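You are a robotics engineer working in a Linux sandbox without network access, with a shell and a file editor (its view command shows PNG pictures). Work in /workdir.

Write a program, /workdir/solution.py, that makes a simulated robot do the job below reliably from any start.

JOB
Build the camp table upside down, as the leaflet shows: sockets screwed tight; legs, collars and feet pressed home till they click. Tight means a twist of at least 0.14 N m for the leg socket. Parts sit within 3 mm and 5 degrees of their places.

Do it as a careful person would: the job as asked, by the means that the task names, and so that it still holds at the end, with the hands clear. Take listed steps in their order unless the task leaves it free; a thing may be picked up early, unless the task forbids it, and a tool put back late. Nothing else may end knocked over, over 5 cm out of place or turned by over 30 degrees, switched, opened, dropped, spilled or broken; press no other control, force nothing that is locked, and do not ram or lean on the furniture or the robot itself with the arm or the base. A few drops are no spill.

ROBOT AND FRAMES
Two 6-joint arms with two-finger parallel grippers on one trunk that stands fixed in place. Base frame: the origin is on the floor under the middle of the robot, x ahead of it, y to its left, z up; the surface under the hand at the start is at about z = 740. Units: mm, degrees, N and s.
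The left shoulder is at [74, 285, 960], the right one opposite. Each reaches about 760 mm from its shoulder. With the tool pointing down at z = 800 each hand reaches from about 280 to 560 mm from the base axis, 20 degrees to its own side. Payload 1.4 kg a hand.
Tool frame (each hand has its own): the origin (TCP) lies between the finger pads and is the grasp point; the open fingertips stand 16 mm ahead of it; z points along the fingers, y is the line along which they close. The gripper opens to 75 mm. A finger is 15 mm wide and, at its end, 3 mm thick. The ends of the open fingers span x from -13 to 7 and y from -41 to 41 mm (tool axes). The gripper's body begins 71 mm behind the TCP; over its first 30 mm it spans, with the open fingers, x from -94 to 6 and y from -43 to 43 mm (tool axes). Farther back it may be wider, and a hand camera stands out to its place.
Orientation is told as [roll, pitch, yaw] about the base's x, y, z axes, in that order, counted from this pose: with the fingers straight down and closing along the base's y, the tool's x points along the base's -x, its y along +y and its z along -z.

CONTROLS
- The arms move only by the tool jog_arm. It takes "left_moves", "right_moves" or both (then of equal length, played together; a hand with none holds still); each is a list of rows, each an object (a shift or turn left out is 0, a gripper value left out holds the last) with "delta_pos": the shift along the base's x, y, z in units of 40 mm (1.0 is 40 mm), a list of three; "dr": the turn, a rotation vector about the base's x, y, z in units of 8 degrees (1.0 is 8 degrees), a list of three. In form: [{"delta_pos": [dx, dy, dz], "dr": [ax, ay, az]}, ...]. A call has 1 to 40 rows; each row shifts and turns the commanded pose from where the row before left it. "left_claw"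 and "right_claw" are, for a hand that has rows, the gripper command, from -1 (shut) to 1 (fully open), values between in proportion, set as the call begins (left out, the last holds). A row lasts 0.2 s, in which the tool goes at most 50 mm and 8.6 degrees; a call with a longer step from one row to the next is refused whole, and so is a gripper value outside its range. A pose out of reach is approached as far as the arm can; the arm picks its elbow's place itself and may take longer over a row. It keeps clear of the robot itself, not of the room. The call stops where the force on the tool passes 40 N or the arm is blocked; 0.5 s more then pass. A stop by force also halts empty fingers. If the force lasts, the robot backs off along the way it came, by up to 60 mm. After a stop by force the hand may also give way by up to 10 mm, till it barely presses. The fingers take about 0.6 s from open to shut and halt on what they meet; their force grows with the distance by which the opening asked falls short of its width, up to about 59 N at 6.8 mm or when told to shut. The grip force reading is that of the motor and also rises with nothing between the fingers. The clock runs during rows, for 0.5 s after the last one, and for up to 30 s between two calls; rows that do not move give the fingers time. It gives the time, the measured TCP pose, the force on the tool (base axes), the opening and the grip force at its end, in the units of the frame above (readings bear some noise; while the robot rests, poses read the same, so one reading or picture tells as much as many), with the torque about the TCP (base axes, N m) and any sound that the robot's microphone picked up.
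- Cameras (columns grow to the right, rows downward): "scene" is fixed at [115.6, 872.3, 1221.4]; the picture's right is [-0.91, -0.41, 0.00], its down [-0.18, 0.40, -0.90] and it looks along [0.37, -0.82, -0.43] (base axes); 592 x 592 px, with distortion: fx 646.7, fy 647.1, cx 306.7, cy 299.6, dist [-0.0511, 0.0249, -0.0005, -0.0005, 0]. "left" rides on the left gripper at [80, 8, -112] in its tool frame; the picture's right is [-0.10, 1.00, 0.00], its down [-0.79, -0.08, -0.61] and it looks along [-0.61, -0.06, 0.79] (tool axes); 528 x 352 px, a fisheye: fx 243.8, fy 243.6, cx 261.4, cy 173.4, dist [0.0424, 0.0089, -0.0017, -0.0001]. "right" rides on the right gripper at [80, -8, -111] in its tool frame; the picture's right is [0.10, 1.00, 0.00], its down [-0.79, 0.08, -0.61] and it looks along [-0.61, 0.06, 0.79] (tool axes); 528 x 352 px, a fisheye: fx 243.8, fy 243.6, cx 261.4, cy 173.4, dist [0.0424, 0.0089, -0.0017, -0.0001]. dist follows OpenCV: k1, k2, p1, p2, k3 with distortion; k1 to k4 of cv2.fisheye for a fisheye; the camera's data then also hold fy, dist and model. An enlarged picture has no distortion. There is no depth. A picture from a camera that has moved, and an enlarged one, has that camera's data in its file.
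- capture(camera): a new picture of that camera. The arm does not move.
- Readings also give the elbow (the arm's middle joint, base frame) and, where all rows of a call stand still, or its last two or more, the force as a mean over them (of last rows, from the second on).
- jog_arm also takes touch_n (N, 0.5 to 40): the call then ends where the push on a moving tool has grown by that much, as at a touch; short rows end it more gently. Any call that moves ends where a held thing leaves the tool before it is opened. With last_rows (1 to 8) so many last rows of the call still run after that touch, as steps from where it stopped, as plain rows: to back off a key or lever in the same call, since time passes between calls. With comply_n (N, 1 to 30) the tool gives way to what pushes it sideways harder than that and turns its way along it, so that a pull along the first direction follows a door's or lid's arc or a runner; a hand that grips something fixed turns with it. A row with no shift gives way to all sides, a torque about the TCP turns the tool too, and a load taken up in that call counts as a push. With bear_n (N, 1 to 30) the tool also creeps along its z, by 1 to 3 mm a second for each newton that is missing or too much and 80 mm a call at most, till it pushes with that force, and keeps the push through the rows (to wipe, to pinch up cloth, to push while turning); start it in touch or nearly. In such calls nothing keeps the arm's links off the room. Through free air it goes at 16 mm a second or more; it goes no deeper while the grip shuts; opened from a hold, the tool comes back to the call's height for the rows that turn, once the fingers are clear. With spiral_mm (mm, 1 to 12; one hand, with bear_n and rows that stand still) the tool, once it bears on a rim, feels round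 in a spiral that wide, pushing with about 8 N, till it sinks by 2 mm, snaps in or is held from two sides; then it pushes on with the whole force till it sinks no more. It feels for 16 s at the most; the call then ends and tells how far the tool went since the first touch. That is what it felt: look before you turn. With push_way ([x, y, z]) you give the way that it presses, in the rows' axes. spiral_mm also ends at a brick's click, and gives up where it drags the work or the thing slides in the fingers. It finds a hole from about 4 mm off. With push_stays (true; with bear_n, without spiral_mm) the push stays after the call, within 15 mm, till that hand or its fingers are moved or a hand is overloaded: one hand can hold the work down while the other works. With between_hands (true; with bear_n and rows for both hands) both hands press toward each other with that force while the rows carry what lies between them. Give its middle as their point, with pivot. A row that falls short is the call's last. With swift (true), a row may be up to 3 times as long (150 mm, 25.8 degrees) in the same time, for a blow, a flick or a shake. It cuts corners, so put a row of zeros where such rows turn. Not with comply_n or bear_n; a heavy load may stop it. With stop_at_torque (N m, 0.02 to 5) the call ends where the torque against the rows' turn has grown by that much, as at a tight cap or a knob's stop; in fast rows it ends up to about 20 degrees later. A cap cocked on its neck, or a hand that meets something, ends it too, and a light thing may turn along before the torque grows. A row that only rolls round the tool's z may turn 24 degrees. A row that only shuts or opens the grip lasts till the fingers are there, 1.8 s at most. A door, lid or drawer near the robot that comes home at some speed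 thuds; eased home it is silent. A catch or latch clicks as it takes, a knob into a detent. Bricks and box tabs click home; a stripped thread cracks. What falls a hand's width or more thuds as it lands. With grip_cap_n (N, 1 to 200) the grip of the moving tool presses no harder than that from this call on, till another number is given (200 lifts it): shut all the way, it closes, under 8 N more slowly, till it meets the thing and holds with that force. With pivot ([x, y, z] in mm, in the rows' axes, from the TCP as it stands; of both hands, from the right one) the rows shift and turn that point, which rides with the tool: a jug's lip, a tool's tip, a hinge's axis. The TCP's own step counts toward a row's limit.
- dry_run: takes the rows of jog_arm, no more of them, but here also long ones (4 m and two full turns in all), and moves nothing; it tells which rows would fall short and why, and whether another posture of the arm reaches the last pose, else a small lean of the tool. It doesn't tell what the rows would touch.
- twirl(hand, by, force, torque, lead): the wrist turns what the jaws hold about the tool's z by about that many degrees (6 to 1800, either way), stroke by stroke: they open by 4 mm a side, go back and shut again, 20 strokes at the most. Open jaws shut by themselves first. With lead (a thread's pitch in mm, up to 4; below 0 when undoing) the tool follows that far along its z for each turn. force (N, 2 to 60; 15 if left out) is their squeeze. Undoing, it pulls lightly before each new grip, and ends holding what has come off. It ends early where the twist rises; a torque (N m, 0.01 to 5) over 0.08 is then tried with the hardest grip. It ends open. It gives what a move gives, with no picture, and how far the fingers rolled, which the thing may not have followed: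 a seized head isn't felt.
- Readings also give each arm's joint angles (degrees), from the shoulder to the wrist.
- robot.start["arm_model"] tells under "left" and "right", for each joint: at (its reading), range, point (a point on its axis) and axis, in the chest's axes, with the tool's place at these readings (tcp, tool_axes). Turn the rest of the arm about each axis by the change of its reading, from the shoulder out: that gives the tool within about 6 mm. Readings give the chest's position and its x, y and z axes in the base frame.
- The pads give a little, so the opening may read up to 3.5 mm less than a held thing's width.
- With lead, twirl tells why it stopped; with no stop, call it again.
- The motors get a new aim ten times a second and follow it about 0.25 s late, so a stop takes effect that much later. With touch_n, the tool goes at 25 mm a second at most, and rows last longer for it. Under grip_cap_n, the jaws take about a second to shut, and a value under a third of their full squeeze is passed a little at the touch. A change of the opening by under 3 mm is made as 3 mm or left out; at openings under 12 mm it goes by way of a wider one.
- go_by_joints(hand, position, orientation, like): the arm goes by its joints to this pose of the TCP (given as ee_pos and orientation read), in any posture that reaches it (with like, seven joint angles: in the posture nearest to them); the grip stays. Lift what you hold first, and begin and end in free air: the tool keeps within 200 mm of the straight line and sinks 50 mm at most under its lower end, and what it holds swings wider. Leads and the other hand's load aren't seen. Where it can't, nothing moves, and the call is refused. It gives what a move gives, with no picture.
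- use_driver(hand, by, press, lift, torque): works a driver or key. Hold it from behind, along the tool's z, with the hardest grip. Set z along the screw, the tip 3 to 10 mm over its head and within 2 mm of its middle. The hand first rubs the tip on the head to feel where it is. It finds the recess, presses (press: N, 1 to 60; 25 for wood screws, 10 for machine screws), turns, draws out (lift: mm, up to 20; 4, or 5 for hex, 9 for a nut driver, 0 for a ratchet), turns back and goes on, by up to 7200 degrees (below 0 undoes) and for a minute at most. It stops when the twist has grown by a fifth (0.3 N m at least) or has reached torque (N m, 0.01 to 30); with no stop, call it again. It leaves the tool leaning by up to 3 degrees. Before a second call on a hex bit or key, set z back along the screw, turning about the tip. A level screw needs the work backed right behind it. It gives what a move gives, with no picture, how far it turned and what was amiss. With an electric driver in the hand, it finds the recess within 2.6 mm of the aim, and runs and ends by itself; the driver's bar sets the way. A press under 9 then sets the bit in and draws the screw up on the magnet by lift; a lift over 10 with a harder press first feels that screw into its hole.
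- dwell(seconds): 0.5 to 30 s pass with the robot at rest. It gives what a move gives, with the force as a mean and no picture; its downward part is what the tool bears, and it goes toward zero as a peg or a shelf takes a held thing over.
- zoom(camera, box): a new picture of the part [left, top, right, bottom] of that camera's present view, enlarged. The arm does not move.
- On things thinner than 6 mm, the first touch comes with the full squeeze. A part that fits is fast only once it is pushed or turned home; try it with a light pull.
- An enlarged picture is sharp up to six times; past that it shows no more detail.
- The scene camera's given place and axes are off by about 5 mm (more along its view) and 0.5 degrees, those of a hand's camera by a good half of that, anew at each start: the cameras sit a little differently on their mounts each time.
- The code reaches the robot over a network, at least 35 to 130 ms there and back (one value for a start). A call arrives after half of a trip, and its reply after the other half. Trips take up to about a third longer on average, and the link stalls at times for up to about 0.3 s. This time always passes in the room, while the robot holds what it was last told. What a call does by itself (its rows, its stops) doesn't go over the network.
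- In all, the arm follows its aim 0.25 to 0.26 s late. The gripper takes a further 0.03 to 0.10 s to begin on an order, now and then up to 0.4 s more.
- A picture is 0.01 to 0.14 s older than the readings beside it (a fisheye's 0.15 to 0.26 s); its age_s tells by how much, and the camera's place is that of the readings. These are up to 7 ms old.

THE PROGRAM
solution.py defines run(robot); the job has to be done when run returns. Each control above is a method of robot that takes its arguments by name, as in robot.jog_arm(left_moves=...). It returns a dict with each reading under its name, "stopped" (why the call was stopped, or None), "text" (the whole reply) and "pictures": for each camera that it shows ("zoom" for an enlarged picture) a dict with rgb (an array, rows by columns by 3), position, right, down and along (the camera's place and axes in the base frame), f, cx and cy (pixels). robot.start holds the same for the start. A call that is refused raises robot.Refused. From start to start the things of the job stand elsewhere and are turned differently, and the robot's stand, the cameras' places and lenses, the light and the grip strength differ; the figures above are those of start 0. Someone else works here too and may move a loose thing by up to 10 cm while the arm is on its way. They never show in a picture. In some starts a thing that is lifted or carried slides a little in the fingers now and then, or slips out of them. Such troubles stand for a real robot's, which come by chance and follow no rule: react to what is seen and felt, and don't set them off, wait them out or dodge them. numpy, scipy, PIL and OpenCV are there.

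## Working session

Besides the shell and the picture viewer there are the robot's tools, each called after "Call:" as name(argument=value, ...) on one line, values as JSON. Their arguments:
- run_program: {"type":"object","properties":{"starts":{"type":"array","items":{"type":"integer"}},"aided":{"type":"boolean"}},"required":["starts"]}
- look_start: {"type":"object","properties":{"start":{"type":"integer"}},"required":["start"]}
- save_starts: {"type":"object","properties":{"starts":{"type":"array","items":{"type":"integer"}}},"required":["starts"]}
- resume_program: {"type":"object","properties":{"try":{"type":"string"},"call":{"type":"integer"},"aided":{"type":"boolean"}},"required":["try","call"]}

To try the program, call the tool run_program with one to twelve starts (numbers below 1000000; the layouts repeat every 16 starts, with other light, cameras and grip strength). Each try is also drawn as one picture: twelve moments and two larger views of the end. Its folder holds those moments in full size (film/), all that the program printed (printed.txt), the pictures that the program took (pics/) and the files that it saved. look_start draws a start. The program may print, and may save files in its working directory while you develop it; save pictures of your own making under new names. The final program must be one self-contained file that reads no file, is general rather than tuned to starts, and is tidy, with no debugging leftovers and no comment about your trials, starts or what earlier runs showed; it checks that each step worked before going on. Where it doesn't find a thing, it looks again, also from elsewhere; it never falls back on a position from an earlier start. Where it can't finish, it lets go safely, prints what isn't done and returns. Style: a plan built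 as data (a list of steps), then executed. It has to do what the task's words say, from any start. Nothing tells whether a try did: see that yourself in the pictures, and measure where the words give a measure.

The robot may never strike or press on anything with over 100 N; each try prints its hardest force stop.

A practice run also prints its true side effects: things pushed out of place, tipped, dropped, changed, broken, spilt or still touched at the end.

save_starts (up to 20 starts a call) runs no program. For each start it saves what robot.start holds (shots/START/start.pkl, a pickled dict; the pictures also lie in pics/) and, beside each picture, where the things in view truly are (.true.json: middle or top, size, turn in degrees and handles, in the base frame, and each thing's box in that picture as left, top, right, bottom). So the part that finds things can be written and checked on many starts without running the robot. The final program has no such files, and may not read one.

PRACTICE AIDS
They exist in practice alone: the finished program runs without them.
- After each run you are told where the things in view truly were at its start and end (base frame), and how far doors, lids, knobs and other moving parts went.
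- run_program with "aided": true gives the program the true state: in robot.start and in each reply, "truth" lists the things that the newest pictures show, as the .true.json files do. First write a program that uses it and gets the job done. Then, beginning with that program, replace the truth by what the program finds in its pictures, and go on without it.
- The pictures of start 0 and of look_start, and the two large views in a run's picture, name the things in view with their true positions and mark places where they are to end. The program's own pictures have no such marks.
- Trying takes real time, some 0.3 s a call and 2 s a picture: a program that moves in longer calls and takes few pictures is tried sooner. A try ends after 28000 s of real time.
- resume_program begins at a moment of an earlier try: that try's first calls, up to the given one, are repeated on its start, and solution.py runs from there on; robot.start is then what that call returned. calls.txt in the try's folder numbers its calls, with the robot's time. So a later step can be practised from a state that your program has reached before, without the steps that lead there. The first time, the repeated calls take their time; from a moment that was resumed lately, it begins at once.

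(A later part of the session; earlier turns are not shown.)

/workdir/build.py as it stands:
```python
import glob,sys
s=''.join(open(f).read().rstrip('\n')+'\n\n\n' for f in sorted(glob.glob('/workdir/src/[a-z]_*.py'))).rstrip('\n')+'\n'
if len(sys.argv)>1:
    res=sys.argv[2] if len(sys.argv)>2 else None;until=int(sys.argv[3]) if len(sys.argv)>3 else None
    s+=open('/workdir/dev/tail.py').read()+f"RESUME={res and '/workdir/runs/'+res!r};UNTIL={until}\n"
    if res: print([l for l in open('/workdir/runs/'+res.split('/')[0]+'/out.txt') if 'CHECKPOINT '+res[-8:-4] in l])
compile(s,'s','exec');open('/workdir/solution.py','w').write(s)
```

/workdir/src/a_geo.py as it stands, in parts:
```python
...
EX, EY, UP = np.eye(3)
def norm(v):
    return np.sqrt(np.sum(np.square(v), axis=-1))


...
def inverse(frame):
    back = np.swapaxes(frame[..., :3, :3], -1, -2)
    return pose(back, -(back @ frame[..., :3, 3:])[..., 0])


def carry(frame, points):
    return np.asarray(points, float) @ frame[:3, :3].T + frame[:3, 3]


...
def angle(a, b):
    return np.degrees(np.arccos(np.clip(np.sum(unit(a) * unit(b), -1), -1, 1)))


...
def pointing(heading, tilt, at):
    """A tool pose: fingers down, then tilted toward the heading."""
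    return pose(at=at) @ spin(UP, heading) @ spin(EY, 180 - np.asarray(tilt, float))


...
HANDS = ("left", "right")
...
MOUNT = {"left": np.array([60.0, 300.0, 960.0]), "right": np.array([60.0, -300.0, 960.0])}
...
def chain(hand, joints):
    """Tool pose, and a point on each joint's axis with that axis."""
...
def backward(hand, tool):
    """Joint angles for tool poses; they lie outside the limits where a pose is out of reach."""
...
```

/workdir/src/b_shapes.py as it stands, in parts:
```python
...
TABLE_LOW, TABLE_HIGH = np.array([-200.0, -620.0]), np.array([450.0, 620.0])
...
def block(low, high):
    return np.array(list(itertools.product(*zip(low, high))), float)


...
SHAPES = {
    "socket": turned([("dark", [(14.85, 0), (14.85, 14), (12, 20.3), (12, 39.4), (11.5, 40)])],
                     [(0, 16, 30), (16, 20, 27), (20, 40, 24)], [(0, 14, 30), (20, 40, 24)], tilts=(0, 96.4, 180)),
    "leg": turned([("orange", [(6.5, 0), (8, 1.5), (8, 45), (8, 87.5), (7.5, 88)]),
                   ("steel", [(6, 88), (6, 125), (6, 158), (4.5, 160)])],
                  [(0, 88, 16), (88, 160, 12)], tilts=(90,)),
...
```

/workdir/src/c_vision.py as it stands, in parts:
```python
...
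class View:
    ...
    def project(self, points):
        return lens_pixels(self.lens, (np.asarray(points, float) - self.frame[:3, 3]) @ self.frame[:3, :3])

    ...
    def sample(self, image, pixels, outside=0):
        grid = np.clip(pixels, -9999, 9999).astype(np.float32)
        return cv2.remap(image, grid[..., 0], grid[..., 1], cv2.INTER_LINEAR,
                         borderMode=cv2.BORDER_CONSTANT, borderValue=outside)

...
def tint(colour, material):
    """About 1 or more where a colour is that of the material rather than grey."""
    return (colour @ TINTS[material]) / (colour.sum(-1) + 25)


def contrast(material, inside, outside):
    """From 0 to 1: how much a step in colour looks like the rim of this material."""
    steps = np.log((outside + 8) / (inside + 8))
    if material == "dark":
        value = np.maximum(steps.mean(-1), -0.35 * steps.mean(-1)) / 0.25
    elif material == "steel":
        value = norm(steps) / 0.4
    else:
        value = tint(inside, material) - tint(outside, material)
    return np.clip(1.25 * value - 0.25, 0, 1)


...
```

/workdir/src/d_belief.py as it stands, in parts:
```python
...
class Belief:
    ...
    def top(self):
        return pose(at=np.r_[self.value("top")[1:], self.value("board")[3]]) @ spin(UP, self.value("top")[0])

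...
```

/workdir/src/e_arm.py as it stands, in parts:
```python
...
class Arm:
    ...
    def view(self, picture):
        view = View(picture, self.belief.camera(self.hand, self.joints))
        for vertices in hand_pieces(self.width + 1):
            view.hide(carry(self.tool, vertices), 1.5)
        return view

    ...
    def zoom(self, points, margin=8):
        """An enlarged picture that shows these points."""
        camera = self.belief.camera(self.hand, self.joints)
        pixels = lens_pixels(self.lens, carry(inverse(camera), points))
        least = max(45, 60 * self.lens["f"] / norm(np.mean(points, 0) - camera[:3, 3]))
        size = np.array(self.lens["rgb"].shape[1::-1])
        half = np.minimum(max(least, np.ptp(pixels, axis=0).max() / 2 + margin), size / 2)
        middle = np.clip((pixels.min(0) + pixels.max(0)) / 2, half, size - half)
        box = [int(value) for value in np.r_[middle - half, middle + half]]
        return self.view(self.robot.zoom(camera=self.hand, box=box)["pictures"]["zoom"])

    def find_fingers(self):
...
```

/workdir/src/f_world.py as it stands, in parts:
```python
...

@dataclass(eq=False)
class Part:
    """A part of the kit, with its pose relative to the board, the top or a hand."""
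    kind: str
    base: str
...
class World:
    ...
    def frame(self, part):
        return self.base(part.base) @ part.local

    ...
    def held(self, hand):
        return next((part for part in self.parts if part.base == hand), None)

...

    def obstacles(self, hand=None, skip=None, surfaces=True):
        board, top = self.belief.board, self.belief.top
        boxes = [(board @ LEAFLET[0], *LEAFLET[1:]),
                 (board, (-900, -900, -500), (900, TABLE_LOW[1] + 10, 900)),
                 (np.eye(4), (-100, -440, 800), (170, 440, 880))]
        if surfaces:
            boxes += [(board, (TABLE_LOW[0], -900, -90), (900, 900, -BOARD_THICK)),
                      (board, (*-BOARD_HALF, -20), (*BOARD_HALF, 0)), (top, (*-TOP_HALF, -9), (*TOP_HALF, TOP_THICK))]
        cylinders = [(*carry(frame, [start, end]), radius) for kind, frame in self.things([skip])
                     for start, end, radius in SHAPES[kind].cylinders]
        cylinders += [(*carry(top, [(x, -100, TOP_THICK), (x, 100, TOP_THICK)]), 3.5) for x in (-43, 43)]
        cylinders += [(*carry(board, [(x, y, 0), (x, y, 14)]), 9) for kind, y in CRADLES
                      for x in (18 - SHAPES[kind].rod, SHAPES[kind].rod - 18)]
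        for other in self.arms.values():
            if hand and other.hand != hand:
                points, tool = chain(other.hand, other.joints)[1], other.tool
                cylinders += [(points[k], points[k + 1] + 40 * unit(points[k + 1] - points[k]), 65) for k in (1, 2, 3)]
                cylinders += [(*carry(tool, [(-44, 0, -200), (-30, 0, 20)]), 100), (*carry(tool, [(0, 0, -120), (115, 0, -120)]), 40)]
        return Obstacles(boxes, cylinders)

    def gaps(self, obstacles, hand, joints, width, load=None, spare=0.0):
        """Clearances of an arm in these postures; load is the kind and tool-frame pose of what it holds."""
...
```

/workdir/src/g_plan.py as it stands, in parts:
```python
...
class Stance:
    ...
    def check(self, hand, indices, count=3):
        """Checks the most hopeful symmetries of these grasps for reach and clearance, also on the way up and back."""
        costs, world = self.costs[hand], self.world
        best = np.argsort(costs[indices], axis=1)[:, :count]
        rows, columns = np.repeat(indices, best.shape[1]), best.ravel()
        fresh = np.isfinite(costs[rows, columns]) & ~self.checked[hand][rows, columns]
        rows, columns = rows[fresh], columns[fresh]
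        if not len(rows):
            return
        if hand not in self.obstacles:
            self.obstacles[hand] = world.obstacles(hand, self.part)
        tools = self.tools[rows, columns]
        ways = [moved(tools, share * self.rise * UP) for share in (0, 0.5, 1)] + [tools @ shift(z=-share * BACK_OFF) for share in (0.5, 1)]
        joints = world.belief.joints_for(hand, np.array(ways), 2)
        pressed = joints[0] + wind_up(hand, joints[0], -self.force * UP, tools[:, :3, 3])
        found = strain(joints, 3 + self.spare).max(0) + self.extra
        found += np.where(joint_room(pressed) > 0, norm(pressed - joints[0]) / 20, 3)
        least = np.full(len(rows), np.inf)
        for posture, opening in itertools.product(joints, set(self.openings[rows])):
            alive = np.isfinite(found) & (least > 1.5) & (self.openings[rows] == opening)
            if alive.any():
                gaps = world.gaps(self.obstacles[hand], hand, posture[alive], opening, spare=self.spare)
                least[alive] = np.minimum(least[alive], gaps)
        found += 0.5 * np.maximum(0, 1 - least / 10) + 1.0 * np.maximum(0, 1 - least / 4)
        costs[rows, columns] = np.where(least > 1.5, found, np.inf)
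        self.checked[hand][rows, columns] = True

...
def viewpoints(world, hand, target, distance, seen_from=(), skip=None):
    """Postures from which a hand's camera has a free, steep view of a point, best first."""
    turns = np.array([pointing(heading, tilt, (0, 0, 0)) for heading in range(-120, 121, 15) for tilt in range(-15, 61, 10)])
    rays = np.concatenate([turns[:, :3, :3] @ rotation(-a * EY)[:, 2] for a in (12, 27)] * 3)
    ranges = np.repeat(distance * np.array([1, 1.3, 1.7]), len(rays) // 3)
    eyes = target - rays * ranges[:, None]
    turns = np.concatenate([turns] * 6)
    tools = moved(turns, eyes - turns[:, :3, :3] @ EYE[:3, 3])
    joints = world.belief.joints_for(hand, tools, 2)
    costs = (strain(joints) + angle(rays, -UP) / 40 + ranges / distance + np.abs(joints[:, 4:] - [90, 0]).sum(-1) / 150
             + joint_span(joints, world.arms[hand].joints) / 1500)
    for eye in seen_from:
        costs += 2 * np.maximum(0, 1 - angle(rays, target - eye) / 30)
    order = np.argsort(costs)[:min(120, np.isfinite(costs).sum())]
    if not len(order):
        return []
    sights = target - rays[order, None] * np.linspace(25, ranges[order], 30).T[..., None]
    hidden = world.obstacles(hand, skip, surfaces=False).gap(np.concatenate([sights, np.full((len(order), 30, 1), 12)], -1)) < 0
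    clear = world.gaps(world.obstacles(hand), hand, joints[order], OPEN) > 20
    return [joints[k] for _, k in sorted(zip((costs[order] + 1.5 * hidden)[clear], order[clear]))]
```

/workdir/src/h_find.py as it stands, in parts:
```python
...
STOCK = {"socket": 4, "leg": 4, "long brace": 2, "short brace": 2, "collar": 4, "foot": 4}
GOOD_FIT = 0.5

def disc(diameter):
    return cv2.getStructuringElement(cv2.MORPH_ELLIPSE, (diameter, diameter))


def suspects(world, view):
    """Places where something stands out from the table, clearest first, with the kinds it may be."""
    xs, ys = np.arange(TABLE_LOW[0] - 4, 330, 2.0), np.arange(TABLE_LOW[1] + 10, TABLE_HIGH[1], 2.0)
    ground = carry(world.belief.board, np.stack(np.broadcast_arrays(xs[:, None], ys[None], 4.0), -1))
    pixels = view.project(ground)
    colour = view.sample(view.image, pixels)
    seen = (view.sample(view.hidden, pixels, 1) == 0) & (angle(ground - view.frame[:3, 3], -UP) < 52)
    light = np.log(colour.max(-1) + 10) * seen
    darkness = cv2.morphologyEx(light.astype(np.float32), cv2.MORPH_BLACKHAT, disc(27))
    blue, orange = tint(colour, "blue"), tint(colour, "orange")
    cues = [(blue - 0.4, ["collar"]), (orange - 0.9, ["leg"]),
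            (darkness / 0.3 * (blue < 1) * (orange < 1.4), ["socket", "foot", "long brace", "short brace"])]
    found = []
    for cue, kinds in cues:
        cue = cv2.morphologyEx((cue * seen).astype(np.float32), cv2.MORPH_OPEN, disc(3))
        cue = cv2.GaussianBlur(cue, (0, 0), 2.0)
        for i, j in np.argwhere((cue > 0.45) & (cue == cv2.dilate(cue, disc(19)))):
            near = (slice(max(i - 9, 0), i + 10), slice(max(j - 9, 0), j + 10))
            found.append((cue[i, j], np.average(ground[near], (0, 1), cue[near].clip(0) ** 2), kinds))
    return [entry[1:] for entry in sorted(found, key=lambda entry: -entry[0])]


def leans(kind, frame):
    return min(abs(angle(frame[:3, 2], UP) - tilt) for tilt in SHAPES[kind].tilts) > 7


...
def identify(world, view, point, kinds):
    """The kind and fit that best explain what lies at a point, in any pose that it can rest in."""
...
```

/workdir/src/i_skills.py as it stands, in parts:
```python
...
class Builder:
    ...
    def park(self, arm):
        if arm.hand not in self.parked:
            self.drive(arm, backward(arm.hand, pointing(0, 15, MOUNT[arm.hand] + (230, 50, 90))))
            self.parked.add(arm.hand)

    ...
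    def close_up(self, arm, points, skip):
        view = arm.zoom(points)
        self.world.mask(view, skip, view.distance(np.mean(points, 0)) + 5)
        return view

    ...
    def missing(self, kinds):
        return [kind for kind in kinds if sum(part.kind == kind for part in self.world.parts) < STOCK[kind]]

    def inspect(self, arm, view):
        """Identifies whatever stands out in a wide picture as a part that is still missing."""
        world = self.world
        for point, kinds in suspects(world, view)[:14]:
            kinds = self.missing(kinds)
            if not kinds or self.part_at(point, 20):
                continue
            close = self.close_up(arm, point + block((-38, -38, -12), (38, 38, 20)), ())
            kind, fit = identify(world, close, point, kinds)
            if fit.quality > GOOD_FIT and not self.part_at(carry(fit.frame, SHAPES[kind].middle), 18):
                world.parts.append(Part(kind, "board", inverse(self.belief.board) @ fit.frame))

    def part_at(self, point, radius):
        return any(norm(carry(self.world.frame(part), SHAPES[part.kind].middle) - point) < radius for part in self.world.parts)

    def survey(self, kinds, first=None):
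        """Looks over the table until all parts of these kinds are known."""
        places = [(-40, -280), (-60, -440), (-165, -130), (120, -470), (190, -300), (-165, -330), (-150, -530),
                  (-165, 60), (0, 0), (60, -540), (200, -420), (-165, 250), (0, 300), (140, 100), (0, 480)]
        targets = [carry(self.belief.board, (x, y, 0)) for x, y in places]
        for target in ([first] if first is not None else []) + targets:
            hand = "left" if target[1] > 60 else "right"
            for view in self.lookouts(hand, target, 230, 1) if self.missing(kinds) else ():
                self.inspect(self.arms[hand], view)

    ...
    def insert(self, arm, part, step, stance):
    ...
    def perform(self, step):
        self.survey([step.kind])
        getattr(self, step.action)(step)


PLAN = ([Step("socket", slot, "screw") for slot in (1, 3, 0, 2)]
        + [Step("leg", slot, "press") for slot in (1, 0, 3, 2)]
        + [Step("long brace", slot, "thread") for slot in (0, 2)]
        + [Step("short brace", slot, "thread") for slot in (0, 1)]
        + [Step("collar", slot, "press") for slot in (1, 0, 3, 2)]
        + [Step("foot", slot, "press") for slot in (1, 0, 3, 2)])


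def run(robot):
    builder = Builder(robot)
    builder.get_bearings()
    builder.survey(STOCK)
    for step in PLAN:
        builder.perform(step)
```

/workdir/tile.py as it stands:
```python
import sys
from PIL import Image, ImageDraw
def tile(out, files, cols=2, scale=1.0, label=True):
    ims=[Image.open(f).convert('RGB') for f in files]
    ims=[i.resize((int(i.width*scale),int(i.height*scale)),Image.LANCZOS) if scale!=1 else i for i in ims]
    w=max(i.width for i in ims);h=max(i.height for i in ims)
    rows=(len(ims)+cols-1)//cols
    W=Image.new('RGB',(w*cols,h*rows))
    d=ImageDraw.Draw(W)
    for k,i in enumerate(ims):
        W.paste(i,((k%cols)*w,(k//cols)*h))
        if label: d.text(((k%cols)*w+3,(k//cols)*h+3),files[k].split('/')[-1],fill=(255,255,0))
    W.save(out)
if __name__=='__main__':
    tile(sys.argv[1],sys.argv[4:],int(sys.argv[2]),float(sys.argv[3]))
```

```bash
cd /workdir; ls runs/014_start10/ runs/014_start10/pics | head -150 | tr '\n' ' '; grep -v -e ' obs ' -e ' \. ' runs/014_start10/out.txt | cut -c1-170 | head -n 75; cat runs/014_start10/printed.txt | head
```

```text
runs/014_start10/: calls.txt cp00.pkl dbg film film.png out.txt pics printed.txt solution.py  runs/014_start10/pics: 000_left.json 000_left.png 000_right.json 000_right.png 000_scene.json 000_scene.png 001_left.json 001_left.png 002_right.json 002_right.png 006_left.json 006_left.png 007_zoom.json 007_zoom.png 009_left.json 009_left.png 012_left.json 012_left.png 014_left.json 014_left.png 020_right.json 020_right.png 021_zoom.json 021_zoom.png 024_right.json 024_right.png 027_right.json 027_right.png 031_right.json 031_right.png 034_right.json 034_right.png 035_zoom.json 035_zoom.png 036_zoom.json 036_zoom.png 038_zoom.json 038_zoom.png 039_zoom.json 039_zoom.png 040_zoom.json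 040_zoom.png 041_zoom.json 041_zoom.png 042_zoom.json 042_zoom.png 043_zoom.json 043_zoom.png 044_zoom.json 044_zoom.png 045_zoom.json 045_zoom.png 047_zoom.json 047_zoom.png 048_zoom.json 048_zoom.png 050_right.json 050_right.png 051_zoom.json 051_zoom.png 052_zoom.json 052_zoom.png 053_zoom.json 053_zoom.png 055_zoom.json 055_zoom.png 056_zoom.json 056_zoom.png 057_zoom.json 057_zoom.png 058_zoom.json 058_zoom.png 059_zoom.json 059_zoom.png 060_zoom.json 060_zoom.png 061_zoom.json 061_zoom.png 062_zoom.json 062_zoom.png 063_zoom.json 063_zoom.png 065_zoom.json 065_zoom.png 068_right.json 068_right.png 069_zoom.json 069_zoom.png 070_zoom.json 070_zoom.png 071_zoom.json 071_zoom.png 072_zoom.json 072_zoom.png 073_zoom.json 073_zoom.png 074_zoom.json 074_zoom.png 075_zoom.json 075_zoom.png 076_zoom.json 076_zoom.png 077_zoom.json 077_zoom.png 081_right.json 081_right.png 082_zoom.json 082_zoom.png 083_zoom.json 083_zoom.png 084_zoom.json 084_zoom.png 085_zoom.json 085_zoom.png 086_zoom.json 086_zoom.png 087_zoom.json 087_zoom.png 088_zoom.json 088_zoom.png 091_right.json 091_right.png 092_zoom.json 092_zoom.png 093_zoom.json 093_zoom.png 094_zoom.json 094_zoom.png 096_zoom.json 096_zoom.png 097_zoom.json 097_zoom.png 098_zoom.json 098_zoom.png 099_zoom.json 099_zoom.png 100_zoom.json 100_zoom.png [0 0] get_bearings
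[6 5]   fit x [-0.3  2.6  0.3] tilt 0.1 q0.67 n242 moved [ 0.  -0.1 -0.  -0.3  2.6  0.3]
[18 28]   fit x [ 2.9  5.1 -5.1] tilt 0.0 q0.69 n244 moved [-0.  -0.   0.   2.9  5.1 -5.1]
[26 42] survey {'socket': 4, 'leg': 4, 'long brace': 2, 'short brace': 2, 'collar': 4, 'foot': 4}
[29 45]   inspect right view
[30 45]     identify [ 600.2 -392.   754. ] ['socket', 'foot'] -> socket [ 618.2 -404.3  753.1] tilt 96 q0.82
[31 45]     identify [ 540.3 -141.3  754. ] ['socket', 'foot'] -> foot [ 542.8 -138.4  762. ] tilt 0 q0.78
[32 45]     identify [ 551.5 -289.2  754. ] ['socket', 'foot'] -> foot [ 555.5 -288.5  762.5] tilt 0 q0.82
[33 45]     identify [ 453.  -414.3  754. ] ['socket', 'foot'] -> socket [ 433.5 -411.1  753.3] tilt 96 q0.49
[34 45]     identify [ 443.7 -273.1  754. ] ['socket', 'foot'] -> foot [ 444.  -272.6  761.2] tilt 180 q0.27
[35 45]     identify [ 569.9 -407.5  754. ] ['collar'] -> collar [ 576.6 -412.1  744.8] tilt 0 q0.87
[36 45]     identify [ 513.4 -266.8  754. ] ['socket', 'foot'] -> foot [ 518.2 -271.1  761.4] tilt 1 q0.79
[37 45]     identify [ 445.9 -331.4  754. ] ['socket', 'foot'] -> foot [ 442.4 -329.5  761.7] tilt 180 q0.52
[38 45]     identify [ 427.1 -132.7  754. ] ['collar'] -> collar [ 426.7 -134.4  755.5] tilt 0 q0.74
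[39 45]     identify [ 422.9 -240.7  754. ] ['socket'] -> socket [ 423.4 -228.   769.9] tilt 180 q0.20
[40 45]     identify [ 597.  -348.4  754. ] ['socket'] -> socket [ 577.1 -367.7  763.5] tilt 96 q0.27
[41 45]     identify [ 443.4 -272.9  754. ] ['collar'] -> collar [ 442.8 -272.3  754.6] tilt 1 q0.66
[43 56]   inspect right view
[44 56]     identify [ 419.1 -234.6  754.1] ['socket'] -> socket [ 420.1 -240.6  764. ] tilt 97 q0.39
[45 56]     identify [ 428.3 -421.4  754.1] ['socket'] -> socket [ 433.8 -417.1  753.5] tilt 98 q0.98
[46 56]     identify [ 599.7 -416.8  754.1] ['socket'] -> socket [ 615.9 -405.5  754.5] tilt 96 q0.83
[47 56]     identify [ 493.4 -369.1  754.1] ['socket'] -> socket [ 522.8 -356.5  770.2] tilt 179 q0.29
[48 56]     identify [ 471.5 -369.8  754.1] ['socket'] -> socket [ 445.9 -387.3  753.2] tilt 96 q0.30
[49 56]     identify [ 595.6 -232.9  754.1] ['socket'] -> socket [ 603.6 -213.5  769.8] tilt 0 q0.36
[50 56]     identify [ 467.6 -442.9  754.1] ['socket'] -> socket [ 449.3 -421.7  753.1] tilt 96 q0.01
[51 56]     identify [ 470.3 -463.2  754.1] ['socket'] -> socket [ 497.  -456.3  759.1] tilt 0 q0.00
[52 56]     identify [ 602.8 -365.9  754.1] ['socket'] -> socket [ 575.6 -380.4  759.3] tilt 0 q0.32
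[53 56]     identify [ 380.8 -460.5  754.1] ['socket'] -> socket [ 403.8 -444.3  753.2] tilt 96 q0.02
[54 56]     identify [ 446.  -546.3  754.1] ['socket'] -> socket [ 425.3 -558.1  753.2] tilt 97 q0.14
[55 56]     identify [ 443.6 -521.   754.1] ['socket'] -> socket [ 445.9 -541.3  758.8] tilt 0 q0.09
[56 56]     identify [ 390.3 -548.   754.1] ['socket'] -> socket [ 410.5 -556.6  753.3] tilt 96 q0.19
[58 67]   inspect right view
[59 67]     identify [280.3 140.9 752.6] ['socket'] -> socket [270.7 115.5 752.4] tilt 97 q0.36
[60 67]     identify [280.8  92.6 752.6] ['socket'] -> socket [278.2 112.9 757.2] tilt 0 q0.29
[61 67]     identify [ 416.4 -226.3  752.6] ['socket'] -> socket [ 418.6 -229.5  769.1] tilt 180 q0.43
[62 67]     identify [282.8 -90.9 752.6] ['socket'] -> socket [271.1 -88.  757.6] tilt 180 q0.43
[63 67]     identify [281.8   7.6 752.6] ['socket'] -> socket [305.   -0.5 751.8] tilt 96 q0.19
[64 67]     identify [391.9  18.5 752.6] ['socket'] -> socket [405.5  49.  778.4] tilt 45 q0.32
[65 67]     identify [431.4  21.9 752.6] ['socket'] -> socket [443.8  29.3 767.6] tilt 96 q0.26
[66 67]     identify [526.7  -9.6 752.6] ['socket'] -> socket [533.7  19.8 767.4] tilt 96 q0.45
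[67 67]     identify [377.9 -64.9 752.6] ['socket'] -> socket [382.8 -89.1 773.7] tilt 0 q0.33
[70 79]   inspect right view
[71 79]     identify [ 599.4 -422.6  752.6] ['socket'] -> socket [ 615.7 -405.4  752.8] tilt 97 q0.82
[72 79]     identify [ 603.1 -367.5  752.6] ['socket'] -> socket [ 585.7 -382.6  751.4] tilt 96 q0.33
[73 79]     identify [ 602.  -352.6  752.6] ['socket'] -> socket [ 592.3 -334.2  771.2] tilt 55 q0.49
[74 79]     identify [ 599.6 -292.8  752.6] ['socket'] -> socket [ 622.4 -245.8  768.2] tilt 180 q0.37
[75 79]     identify [ 615.5 -538.4  752.6] ['socket'] -> socket [ 612.8 -554.7  751.7] tilt 96 q0.15
[76 79]     identify [ 613.3 -499.6  752.6] ['socket'] -> socket [ 643.8 -533.3  757.8] tilt 0 q0.01
[77 79]     identify [ 584.7 -463.4  752.6] ['socket'] -> socket [ 606.  -440.5  758. ] tilt 0 q0.03
[79 86]   inspect right view
[80 86]     identify [ 620.4 -544.7  752.8] ['socket'] -> socket [ 616.  -544.7  751.8] tilt 96 q0.29
[81 86]     identify [ 678.2 -544.   752.8] ['socket'] -> socket [ 677.5 -543.5  752. ] tilt 96 q0.26
[82 86]     identify [ 593.5 -545.1  752.8] ['socket'] -> socket [ 581.5 -545.   751.7] tilt 96 q0.27
[83 86]     identify [ 594.8 -229.9  752.8] ['socket'] -> socket [ 609.9 -206.5  768.9] tilt 0 q0.00
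[84 86]     identify [ 597.5 -173.3  752.8] ['socket'] -> socket [ 599.7 -158.3  768.9] tilt 180 q0.17
[85 86]     identify [ 698.  -236.4  752.8] ['socket'] -> socket [ 678.9 -260.1  752. ] tilt 96 q0.00
[86 86]     identify [ 756.6 -330.4  752.8] ['socket'] -> socket [ 747.5 -307.2  751.9] tilt 96 q0.01
[87 86]     identify [ 720.3 -447.8  752.8] ['socket'] -> socket [ 747.2 -434.5  751.7] tilt 96 q0.01
[88 86]     identify [ 704.8 -301.5  752.8] ['socket'] -> socket [ 731.3 -278.9  757.8] tilt 0 q0.00
[89 86]     identify [ 669.7 -445.9  752.8] ['socket'] -> socket [ 644.5 -420.2  751.9] tilt 96 q0.00
[90 86]     identify [ 745.1 -238.   752.8] ['socket'] -> socket [ 727.5 -261.5  751.9] tilt 96 q0.00
[91 86]     identify [ 716.5 -404.   752.8] ['socket'] -> socket [ 738.1 -387.2  757.8] tilt 0 q0.00
[92 86]     identify [ 615.4 -466.2  752.8] ['socket'] -> socket [ 595.8 -433.8  751.9] tilt 96 q0.00
[93 86]     identify [ 723.  -493.1  752.8] ['socket'] -> socket [ 741.6 -525.3  758.3] tilt 0 q0.07
[96 98]   inspect right view
[97 98]     identify [ 284.7 -226.5  754. ] ['socket'] -> socket [ 275.3 -251.5  753.3] tilt 96 q0.28
[98 98]     identify [ 338.6 -292.5  754. ] ['socket'] -> socket [ 347.2 -289.5  764. ] tilt 96 q0.92
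[99 98]     identify [ 340.2 -349.8  754. ] ['socket'] -> socket [ 348.5 -343.8  765. ] tilt 96 q0.89
[102 104]   inspect right view
[106 113]   inspect left view
[109 120]   inspect right view
[111 124]   inspect right view
[113 126]   inspect right view
[116 133]   inspect left view
[118 136]   inspect left view
```

```bash
cd /workdir; python tile.py pics/t.png 2 1.3 runs/014_start10/pics/{034,050,068,081}_right.png; python tile.py pics/t2.png 4 0.6 runs/014_start10/dbg/00{30,31,33,34,35,36,37,41}_id*.jpg; python -c "
from PIL import Image;print(Image.open('runs/014_start10/pics/035_zoom.png').size)"
```

```text
(528, 528)
```

View /workdir/pics/t.png

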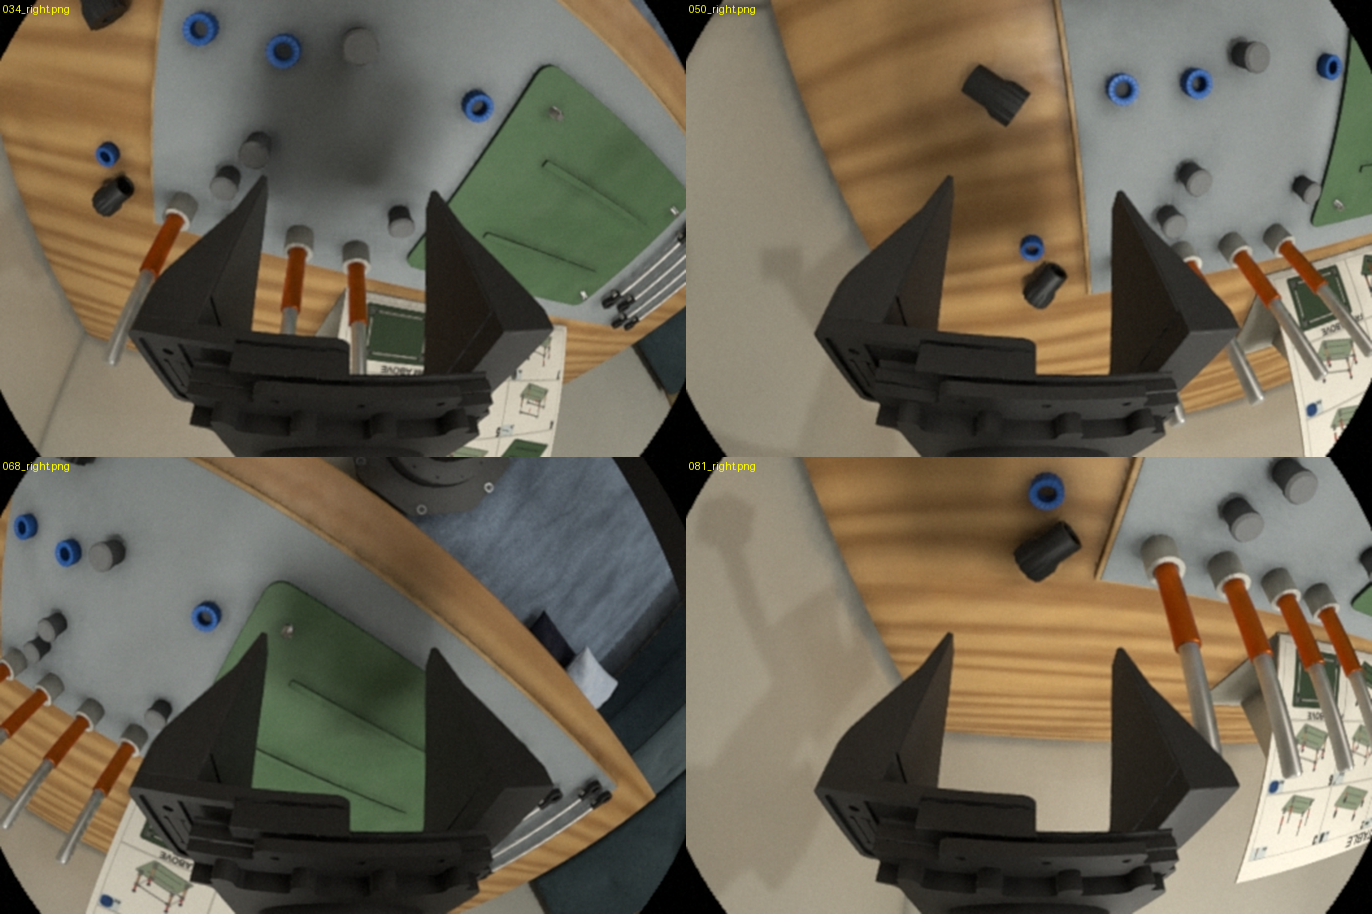

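View /workdir/pics/t2.png

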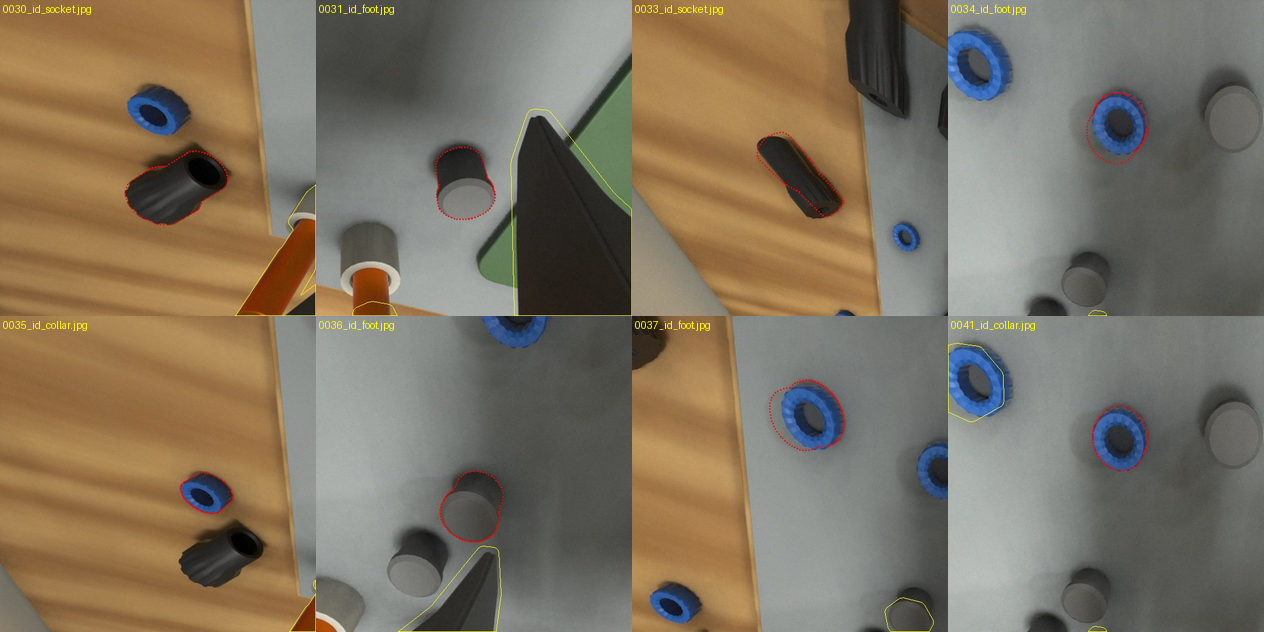

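```bash
cd /workdir; python - <<'EOF'
import re
def sub(f,a,b,n=1):
    s=open('src/'+f).read();assert s.count(a)>=1,(f,a);open('src/'+f,'w').write(s.replace(a,b) if n==0 else s.replace(a,b,n))
# other arm parked for stances
sub('f_world.py','''    def obstacles(self, hand=None, skip=None, surfaces=True):
''','''    def obstacles(self, hand=None, skip=None, surfaces=True, later=False):
        """What is in a hand's way now, or later when the other arm is parked."""
''')
sub('f_world.py','''                points, tool = chain(other.hand, other.joints)[1], other.tool
''','''                joints = PARKED[other.hand] if later else other.joints
                points, tool = chain(other.hand, joints)[1], self.belief.tool(other.hand, joints)
''')
sub('f_world.py','''

@dataclass(eq=False)
class Part:''','''
PARKED = {hand: backward(hand, pointing(0, 15, MOUNT[hand] + (230, 50, 90))) for hand in HANDS}


@dataclass(eq=False)
class Part:''')
sub('g_plan.py','world.obstacles(hand, self.part)','world.obstacles(hand, self.part, later=True)')
sub('g_plan.py','hidden = world.obstacles(hand, skip, surfaces=False)','hidden = world.obstacles(hand, skip, surfaces=False, later=True)')
sub('g_plan.py','clear = world.gaps(world.obstacles(hand), hand','clear = world.gaps(world.obstacles(hand, later=True), hand')
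sub('i_skills.py','backward(arm.hand, pointing(0, 15, MOUNT[arm.hand] + (230, 50, 90)))','PARKED[arm.hand]')
# neutral inside for dark rims
sub('c_vision.py','''def contrast(material, inside, outside):''','''def greyness(colour):
    """From 0 to 1: how free a colour is of the tints of wood, collars and the top."""
    return np.clip(3 - 2 * np.maximum(np.abs(tint(colour, "blue")), tint(colour, "green")), 0, 1)


def contrast(material, inside, outside):''')
sub('c_vision.py','''        value = np.maximum(steps.mean(-1), -0.35 * steps.mean(-1)) / 0.25
''','''        value = np.minimum(np.maximum(steps.mean(-1), -0.35 * steps.mean(-1)) / 0.25, 1) * greyness(inside)
''')
# smeared zoom borders
sub('e_arm.py','''        return self.view(self.robot.zoom(camera=self.hand, box=box)["pictures"]["zoom"])
''','''        view = self.view(self.robot.zoom(camera=self.hand, box=box)["pictures"]["zoom"])
        return view
''')
EOF
cat runs/014_start10/pics/038_zoom.json; cat runs/014_start10/pics/034_right.json; grep -n zoom runs/014_start10/calls.txt | head -8
```

```text
{"position": [385.8, -253.7, 969.9], "right": [-0.4122, 0.9097, -0.0499], "down": [0.6538, 0.3336, 0.6792], "along": [0.6346, 0.2474, -0.7323], "f": 972.9, "cx": 641.5, "cy": 452.8, "age_s": 0.252}{"position": [385.7, -253.2, 970.1], "right": [-0.4126, 0.9096, -0.0491], "down": [0.6528, 0.3329, 0.6805], "along": [0.6353, 0.2487, -0.7311], "f": 243.8, "cx": 261.4, "cy": 173.4, "fy": 243.6, "dist": [0.0424, 0.0089, -0.0017, -0.0001], "model": "fisheye", "age_s": 0.253}6:6 5.5 s zoom
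18:18 28.7 s zoom
30:30 45.7 s zoom
31:31 46.4 s zoom
32:32 46.9 s zoom
33:33 47.4 s zoom
34:34 48.4 s zoom
35:35 48.9 s zoom
```

```bash
cd /workdir; cat > dev/sub.py <<'EOF'
def sub(f,a,b,n=1):
    p='/workdir/src/'+f if not f.startswith('/') else f
    s=open(p).read();assert s.count(a)>=1,(f,a);assert n==0 or s.count(a)==1,('multi',f,a);open(p,'w').write(s.replace(a,b))
def subfn(f,start,end,new):
    """replace from the text 'start' up to (not including) the text 'end'"""
    p='/workdir/src/'+f;s=open(p).read();i=s.index(start);j=s.index(end,i+1) if end else len(s);open(p,'w').write(s[:i]+new+s[j:])
EOF
python - <<'EOF'
import sys;sys.path.insert(0,'dev')
from sub import *
sub('e_arm.py','''        view = self.view(self.robot.zoom(camera=self.hand, box=box)["pictures"]["zoom"])
        return view
''','''        return self.view(self.robot.zoom(camera=self.hand, box=box)["pictures"]["zoom"])
''')
subfn('h_find.py','def suspects(','def leans(','''def suspects(world, view):
    """Places where something stands out from the table, clearest first, with the kinds it may be."""
    xs, ys = np.arange(TABLE_LOW[0] - 4, 330, 2.0), np.arange(TABLE_LOW[1] + 10, TABLE_HIGH[1], 2.0)
    ground = carry(world.belief.board, np.stack(np.broadcast_arrays(xs[:, None], ys[None], 4.0), -1))
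    pixels, rays = view.project(ground), ground - view.frame[:3, 3]
    colour = view.sample(view.image, pixels)
    seen = (view.sample(view.hidden, pixels, 1) == 0) & (angle(rays, -UP) < 52) & (angle(rays, view.frame[:3, 2]) < 55)
    light = np.log(colour.max(-1) + 10) * seen
    darkness = cv2.morphologyEx(light.astype(np.float32), cv2.MORPH_BLACKHAT, disc(27))
    cues = [(tint(colour, "blue") - 0.4, ["collar"]), (tint(colour, "orange") - 0.9, ["leg"]),
            (darkness / 0.3 * greyness(colour), ["socket", "foot", "long brace", "short brace"])]
    found = []
    for cue, kinds in cues:
        cue = cv2.morphologyEx((cue * seen).astype(np.float32), cv2.MORPH_OPEN, disc(3))
        cue = cv2.GaussianBlur(cue, (0, 0), 2.0)
        for i, j in np.argwhere((cue > 0.45) & (cue == cv2.dilate(cue, disc(19)))):
            near = (slice(max(i - 9, 0), i + 10), slice(max(j - 9, 0), j + 10))
            found.append((cue[i, j], np.average(ground[near], (0, 1), cue[near].clip(0) ** 2), kinds))
    return [entry[1:] for entry in sorted(found, key=lambda entry: -entry[0])]


''')
sub('h_find.py','GOOD_FIT = 0.5','GOOD_FIT = 0.6')
subfn('i_skills.py','    def inspect(','    def survey(','''    def inspect(self, arm, view):
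        """Identifies whatever stands out in a wide picture as a part that is still missing."""
        world = self.world
        for point, kinds in suspects(world, view)[:14]:
            if not self.missing(kinds) or self.part_at(point, 24):
                continue
            close = self.close_up(arm, point + block((-38, -38, -12), (38, 38, 20)), ())
            kind, fit = identify(world, close, point, [kind for kind in kinds if not SHAPES[kind].rod or self.missing([kind])])
            if fit.quality > GOOD_FIT and self.missing([kind]) and not self.part_at(carry(fit.frame, SHAPES[kind].middle), 18):
                world.parts.append(Part(kind, "board", inverse(self.belief.board) @ fit.frame))

    def part_at(self, point, radius):
        return any(norm(carry(self.world.frame(part), SHAPES[part.kind].middle) - point) < radius for part in self.world.parts)

''')
sub('i_skills.py','''        getattr(self, step.action)(step)
''','''        getattr(self, step.action)(step)

    def build(self, steps):
        for step in steps:
            for _ in range(3):
                try:
                    self.perform(step)
                    break
                except Setback as setback:
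                    print(setback)
                    if any(self.world.held(hand) for hand in HANDS):
                        return
            else:
                return
''')
sub('i_skills.py','''    for step in PLAN:
        builder.perform(step)
''','''    builder.build(PLAN)
''')
EOF
python build.py dev
```

```text
(no output)
```

Call:
run_program(starts=[0,3,6,7])

```text
start 0: the program ran to its end; ended at 566 s after 455 calls; force stops 0; side effects: ct socket is still touched; picture: runs/015_start0/film.png
truly, at the start (base frame, mm): long brace middle [435.0, 435.0, 763.0], turned 0.0 degrees; short brace middle [435.0, 319.0, 763.0], turned 0.0 degrees; long brace middle [435.0, 377.0, 763.0], turned 0.0 degrees; short brace middle [435.0, 261.0, 763.0], turned 0.0 degrees; leg socket middle [369.0, -227.0, 765.0], turned 128.0 degrees; table leg middle [550.0, -162.0, 831.0], turned -90.0 degrees; lock collar middle [374.0, -164.0, 757.0], turned 56.0 degrees; rubber foot middle [465.0, -162.0, 762.0], turned -90.0 degrees; leg socket middle [516.0, -404.0, 754.0], turned 124.0 degrees; table leg middle [550.0, -219.0, 831.0], turned -90.0 degrees; lock collar middle [440.0, -224.0, 757.0], turned 167.0 degrees; rubber foot middle [570.0, -423.0, 751.0], turned -133.0 degrees; leg socket middle [628.0, -298.0, 754.0], turned -20.0 degrees; table leg middle [550.0, -276.0, 831.0], turned -90.0 degrees; lock collar middle [443.0, -318.0, 757.0], turned 43.0 degrees; rubber foot middle [512.0, -288.0, 762.0], turned -141.0 degrees
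truly, at the end (base frame, mm): long brace middle [435.0, 435.0, 763.0], turned 0.0 degrees; short brace middle [435.0, 319.0, 763.0], turned 0.0 degrees; long brace middle [435.0, 377.0, 763.0], turned 0.0 degrees; short brace middle [435.0, 261.0, 763.0], turned 0.0 degrees; leg socket middle [511.0, 213.0, 777.0], turned 87.0 degrees; table leg middle [550.0, -162.0, 831.0], turned -90.0 degrees; leg socket middle [516.0, -404.0, 754.0], turned 124.0 degrees; table leg middle [550.0, -219.0, 831.0], turned -90.0 degrees; leg socket middle [628.0, -298.0, 754.0], turned -20.0 degrees; table leg middle [550.0, -276.0, 831.0], turned -90.0 degrees; rubber foot middle [512.0, -288.0, 762.0], turned -141.0 degrees; leg socket middle [341.0, 207.0, 789.0], turned -94.0 degrees; rubber foot middle [485.0, -337.0, 762.0], turned 77.0 degrees; camp table top middle [432.0, 79.0, 760.0], turned -87.0 degrees; table kit board middle [435.0, 50.0, 757.0], turned -90.0 degrees; table leaflet middle [724.0, -18.0, 873.0], turned -90.0 degrees

start 3: the program ran to its end; ended at 458 s after 374 calls; force stops 0; side effects: none; picture: runs/015_start3/film.png
truly, at the start (base frame, mm): long brace middle [485.0, 385.0, 763.0], turned 0.0 degrees; short brace middle [485.0, 269.0, 763.0], turned 0.0 degrees; long brace middle [485.0, 327.0, 763.0], turned 0.0 degrees; short brace middle [485.0, 211.0, 763.0], turned 0.0 degrees; leg socket middle [351.0, -336.0, 765.0], turned -103.0 degrees; table leg middle [600.0, -212.0, 831.0], turned -90.0 degrees; lock collar middle [440.0, -212.0, 757.0], turned -90.0 degrees; rubber foot middle [515.0, -212.0, 762.0], turned -90.0 degrees; leg socket middle [554.0, -454.0, 754.0], turned -88.0 degrees; table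 leg middle [600.0, -269.0, 831.0], turned -90.0 degrees; lock collar middle [299.0, -128.0, 746.0], turned 40.0 degrees; rubber foot middle [391.0, -387.0, 762.0], turned 21.0 degrees; leg socket middle [299.0, -444.0, 754.0], turned -172.0 degrees; table leg middle [600.0, -326.0, 831.0], turned -90.0 degrees; lock collar middle [440.0, -326.0, 757.0], turned -90.0 degrees; rubber foot middle [543.0, -338.0, 762.0], turned -97.0 degrees
truly, at the end (base frame, mm): long brace middle [485.0, 385.0, 763.0], turned 0.0 degrees; short brace middle [485.0, 269.0, 763.0], turned 0.0 degrees; long brace middle [485.0, 327.0, 763.0], turned 0.0 degrees; short brace middle [485.0, 211.0, 763.0], turned 0.0 degrees; leg socket middle [348.0, -335.0, 765.0], turned -170.0 degrees; table leg middle [600.0, -212.0, 831.0], turned -90.0 degrees; lock collar middle [440.0, -212.0, 757.0], turned -90.0 degrees; rubber foot middle [515.0, -212.0, 762.0], turned -90.0 degrees; leg socket middle [554.0, -454.0, 754.0], turned -88.0 degrees; table leg middle [600.0, -269.0, 831.0], turned -90.0 degrees; lock collar middle [299.0, -128.0, 746.0], turned 40.0 degrees; rubber foot middle [391.0, -387.0, 762.0], turned 21.0 degrees; leg socket middle [299.0, -444.0, 754.0], turned -172.0 degrees; table leg middle [600.0, -326.0, 831.0], turned -90.0 degrees; lock collar middle [440.0, -326.0, 757.0], turned -90.0 degrees; rubber foot middle [543.0, -338.0, 762.0], turned -98.0 degrees

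start 6: the program ran to its end; ended at 1994 s after 1299 calls; force stops 0; side effects: none; picture: runs/015_start6/film.png
truly, at the start (base frame, mm): long brace middle [485.0, 435.0, 763.0], turned 0.0 degrees; short brace middle [485.0, 319.0, 763.0], turned 0.0 degrees; long brace middle [485.0, 377.0, 763.0], turned 0.0 degrees; short brace middle [485.0, 261.0, 763.0], turned 0.0 degrees; leg socket middle [482.0, -231.0, 765.0], turned 0.0 degrees; table leg middle [600.0, -162.0, 831.0], turned -90.0 degrees; lock collar middle [440.0, -148.0, 757.0], turned -150.0 degrees; rubber foot middle [486.0, -138.0, 762.0], turned 106.0 degrees; leg socket middle [540.0, -240.0, 765.0], turned -3.0 degrees; table leg middle [600.0, -219.0, 831.0], turned -90.0 degrees; lock collar middle [309.0, -235.0, 746.0], turned 7.0 degrees; rubber foot middle [307.0, 5.0, 751.0], turned -64.0 degrees; leg socket middle [301.0, -132.0, 754.0], turned 113.0 degrees; table leg middle [600.0, -276.0, 831.0], turned -90.0 degrees; lock collar middle [440.0, -276.0, 757.0], turned -90.0 degrees; rubber foot middle [513.0, -330.0, 762.0], turned 145.0 degrees
truly, at the end (base frame, mm): long brace middle [485.0, 435.0, 763.0], turned 0.0 degrees; short brace middle [485.0, 319.0, 763.0], turned 0.0 degrees; long brace middle [485.0, 377.0, 763.0], turned 0.0 degrees; short brace middle [485.0, 261.0, 763.0], turned 0.0 degrees; leg socket middle [370.0, 203.0, 765.0], turned -52.0 degrees; table leg middle [600.0, -162.0, 831.0], turned -90.0 degrees; lock collar middle [440.0, -148.0, 757.0], turned -150.0 degrees; rubber foot middle [486.0, -138.0, 762.0], turned 106.0 degrees; leg socket middle [439.0, -226.0, 771.0], turned 16.0 degrees; table leg middle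 [600.0, -219.0, 831.0], turned -90.0 degrees; lock collar middle [309.0, -235.0, 746.0], turned 7.0 degrees; leg socket middle [614.0, 183.0, 777.0], turned 93.0 degrees; table leg middle [600.0, -276.0, 831.0], turned -90.0 degrees; lock collar middle [440.0, -276.0, 757.0], turned -90.0 degrees; rubber foot middle [513.0, -330.0, 762.0], turned 145.0 degrees; leg socket middle [404.0, -394.0, 754.0], turned 51.0 degrees

start 7: the program ran to its end; ended at 173 s after 147 calls; force stops 0; side effects: ct socket is still touched; picture: runs/015_start7/film.png
truly, at the start (base frame, mm): long brace middle [535.0, 335.0, 763.0], turned 0.0 degrees; short brace middle [535.0, 219.0, 763.0], turned 0.0 degrees; long brace middle [535.0, 277.0, 763.0], turned 0.0 degrees; short brace middle [535.0, 161.0, 763.0], turned 0.0 degrees; leg socket middle [565.0, -507.0, 754.0], turned 122.0 degrees; table leg middle [650.0, -262.0, 831.0], turned -90.0 degrees; lock collar middle [492.0, -247.0, 757.0], turned 143.0 degrees; rubber foot middle [542.0, -251.0, 762.0], turned -130.0 degrees; leg socket middle [341.0, -123.0, 760.0], turned -165.0 degrees; table leg middle [650.0, -319.0, 831.0], turned -90.0 degrees; lock collar middle [378.0, -238.0, 757.0], turned -111.0 degrees; rubber foot middle [617.0, -314.0, 762.0], turned 3.0 degrees; leg socket middle [356.0, -310.0, 754.0], turned 74.0 degrees; table leg middle [650.0, -376.0, 831.0], turned -90.0 degrees; lock collar middle [486.0, -398.0, 757.0], turned -3.0 degrees; rubber foot middle [565.0, -376.0, 762.0], turned -90.0 degrees
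truly, at the end (base frame, mm): long brace middle [535.0, 335.0, 763.0], turned 0.0 degrees; short brace middle [535.0, 219.0, 763.0], turned 0.0 degrees; long brace middle [535.0, 277.0, 763.0], turned 0.0 degrees; short brace middle [535.0, 161.0, 763.0], turned 0.0 degrees; leg socket middle [565.0, -507.0, 754.0], turned 122.0 degrees; table leg middle [650.0, -262.0, 831.0], turned -90.0 degrees; lock collar middle [492.0, -247.0, 757.0], turned 143.0 degrees; rubber foot middle [542.0, -251.0, 762.0], turned -130.0 degrees; leg socket middle [621.0, 80.0, 788.0], turned -135.0 degrees; table leg middle [650.0, -319.0, 831.0], turned -90.0 degrees; lock collar middle [378.0, -238.0, 757.0], turned -111.0 degrees; rubber foot middle [617.0, -314.0, 762.0], turned 3.0 degrees; leg socket middle [356.0, -310.0, 754.0], turned 74.0 degrees; table leg middle [650.0, -376.0, 831.0], turned -90.0 degrees; lock collar middle [486.0, -398.0, 757.0], turned -3.0 degrees; rubber foot middle [565.0, -376.0, 762.0], turned -90.0 degrees
```

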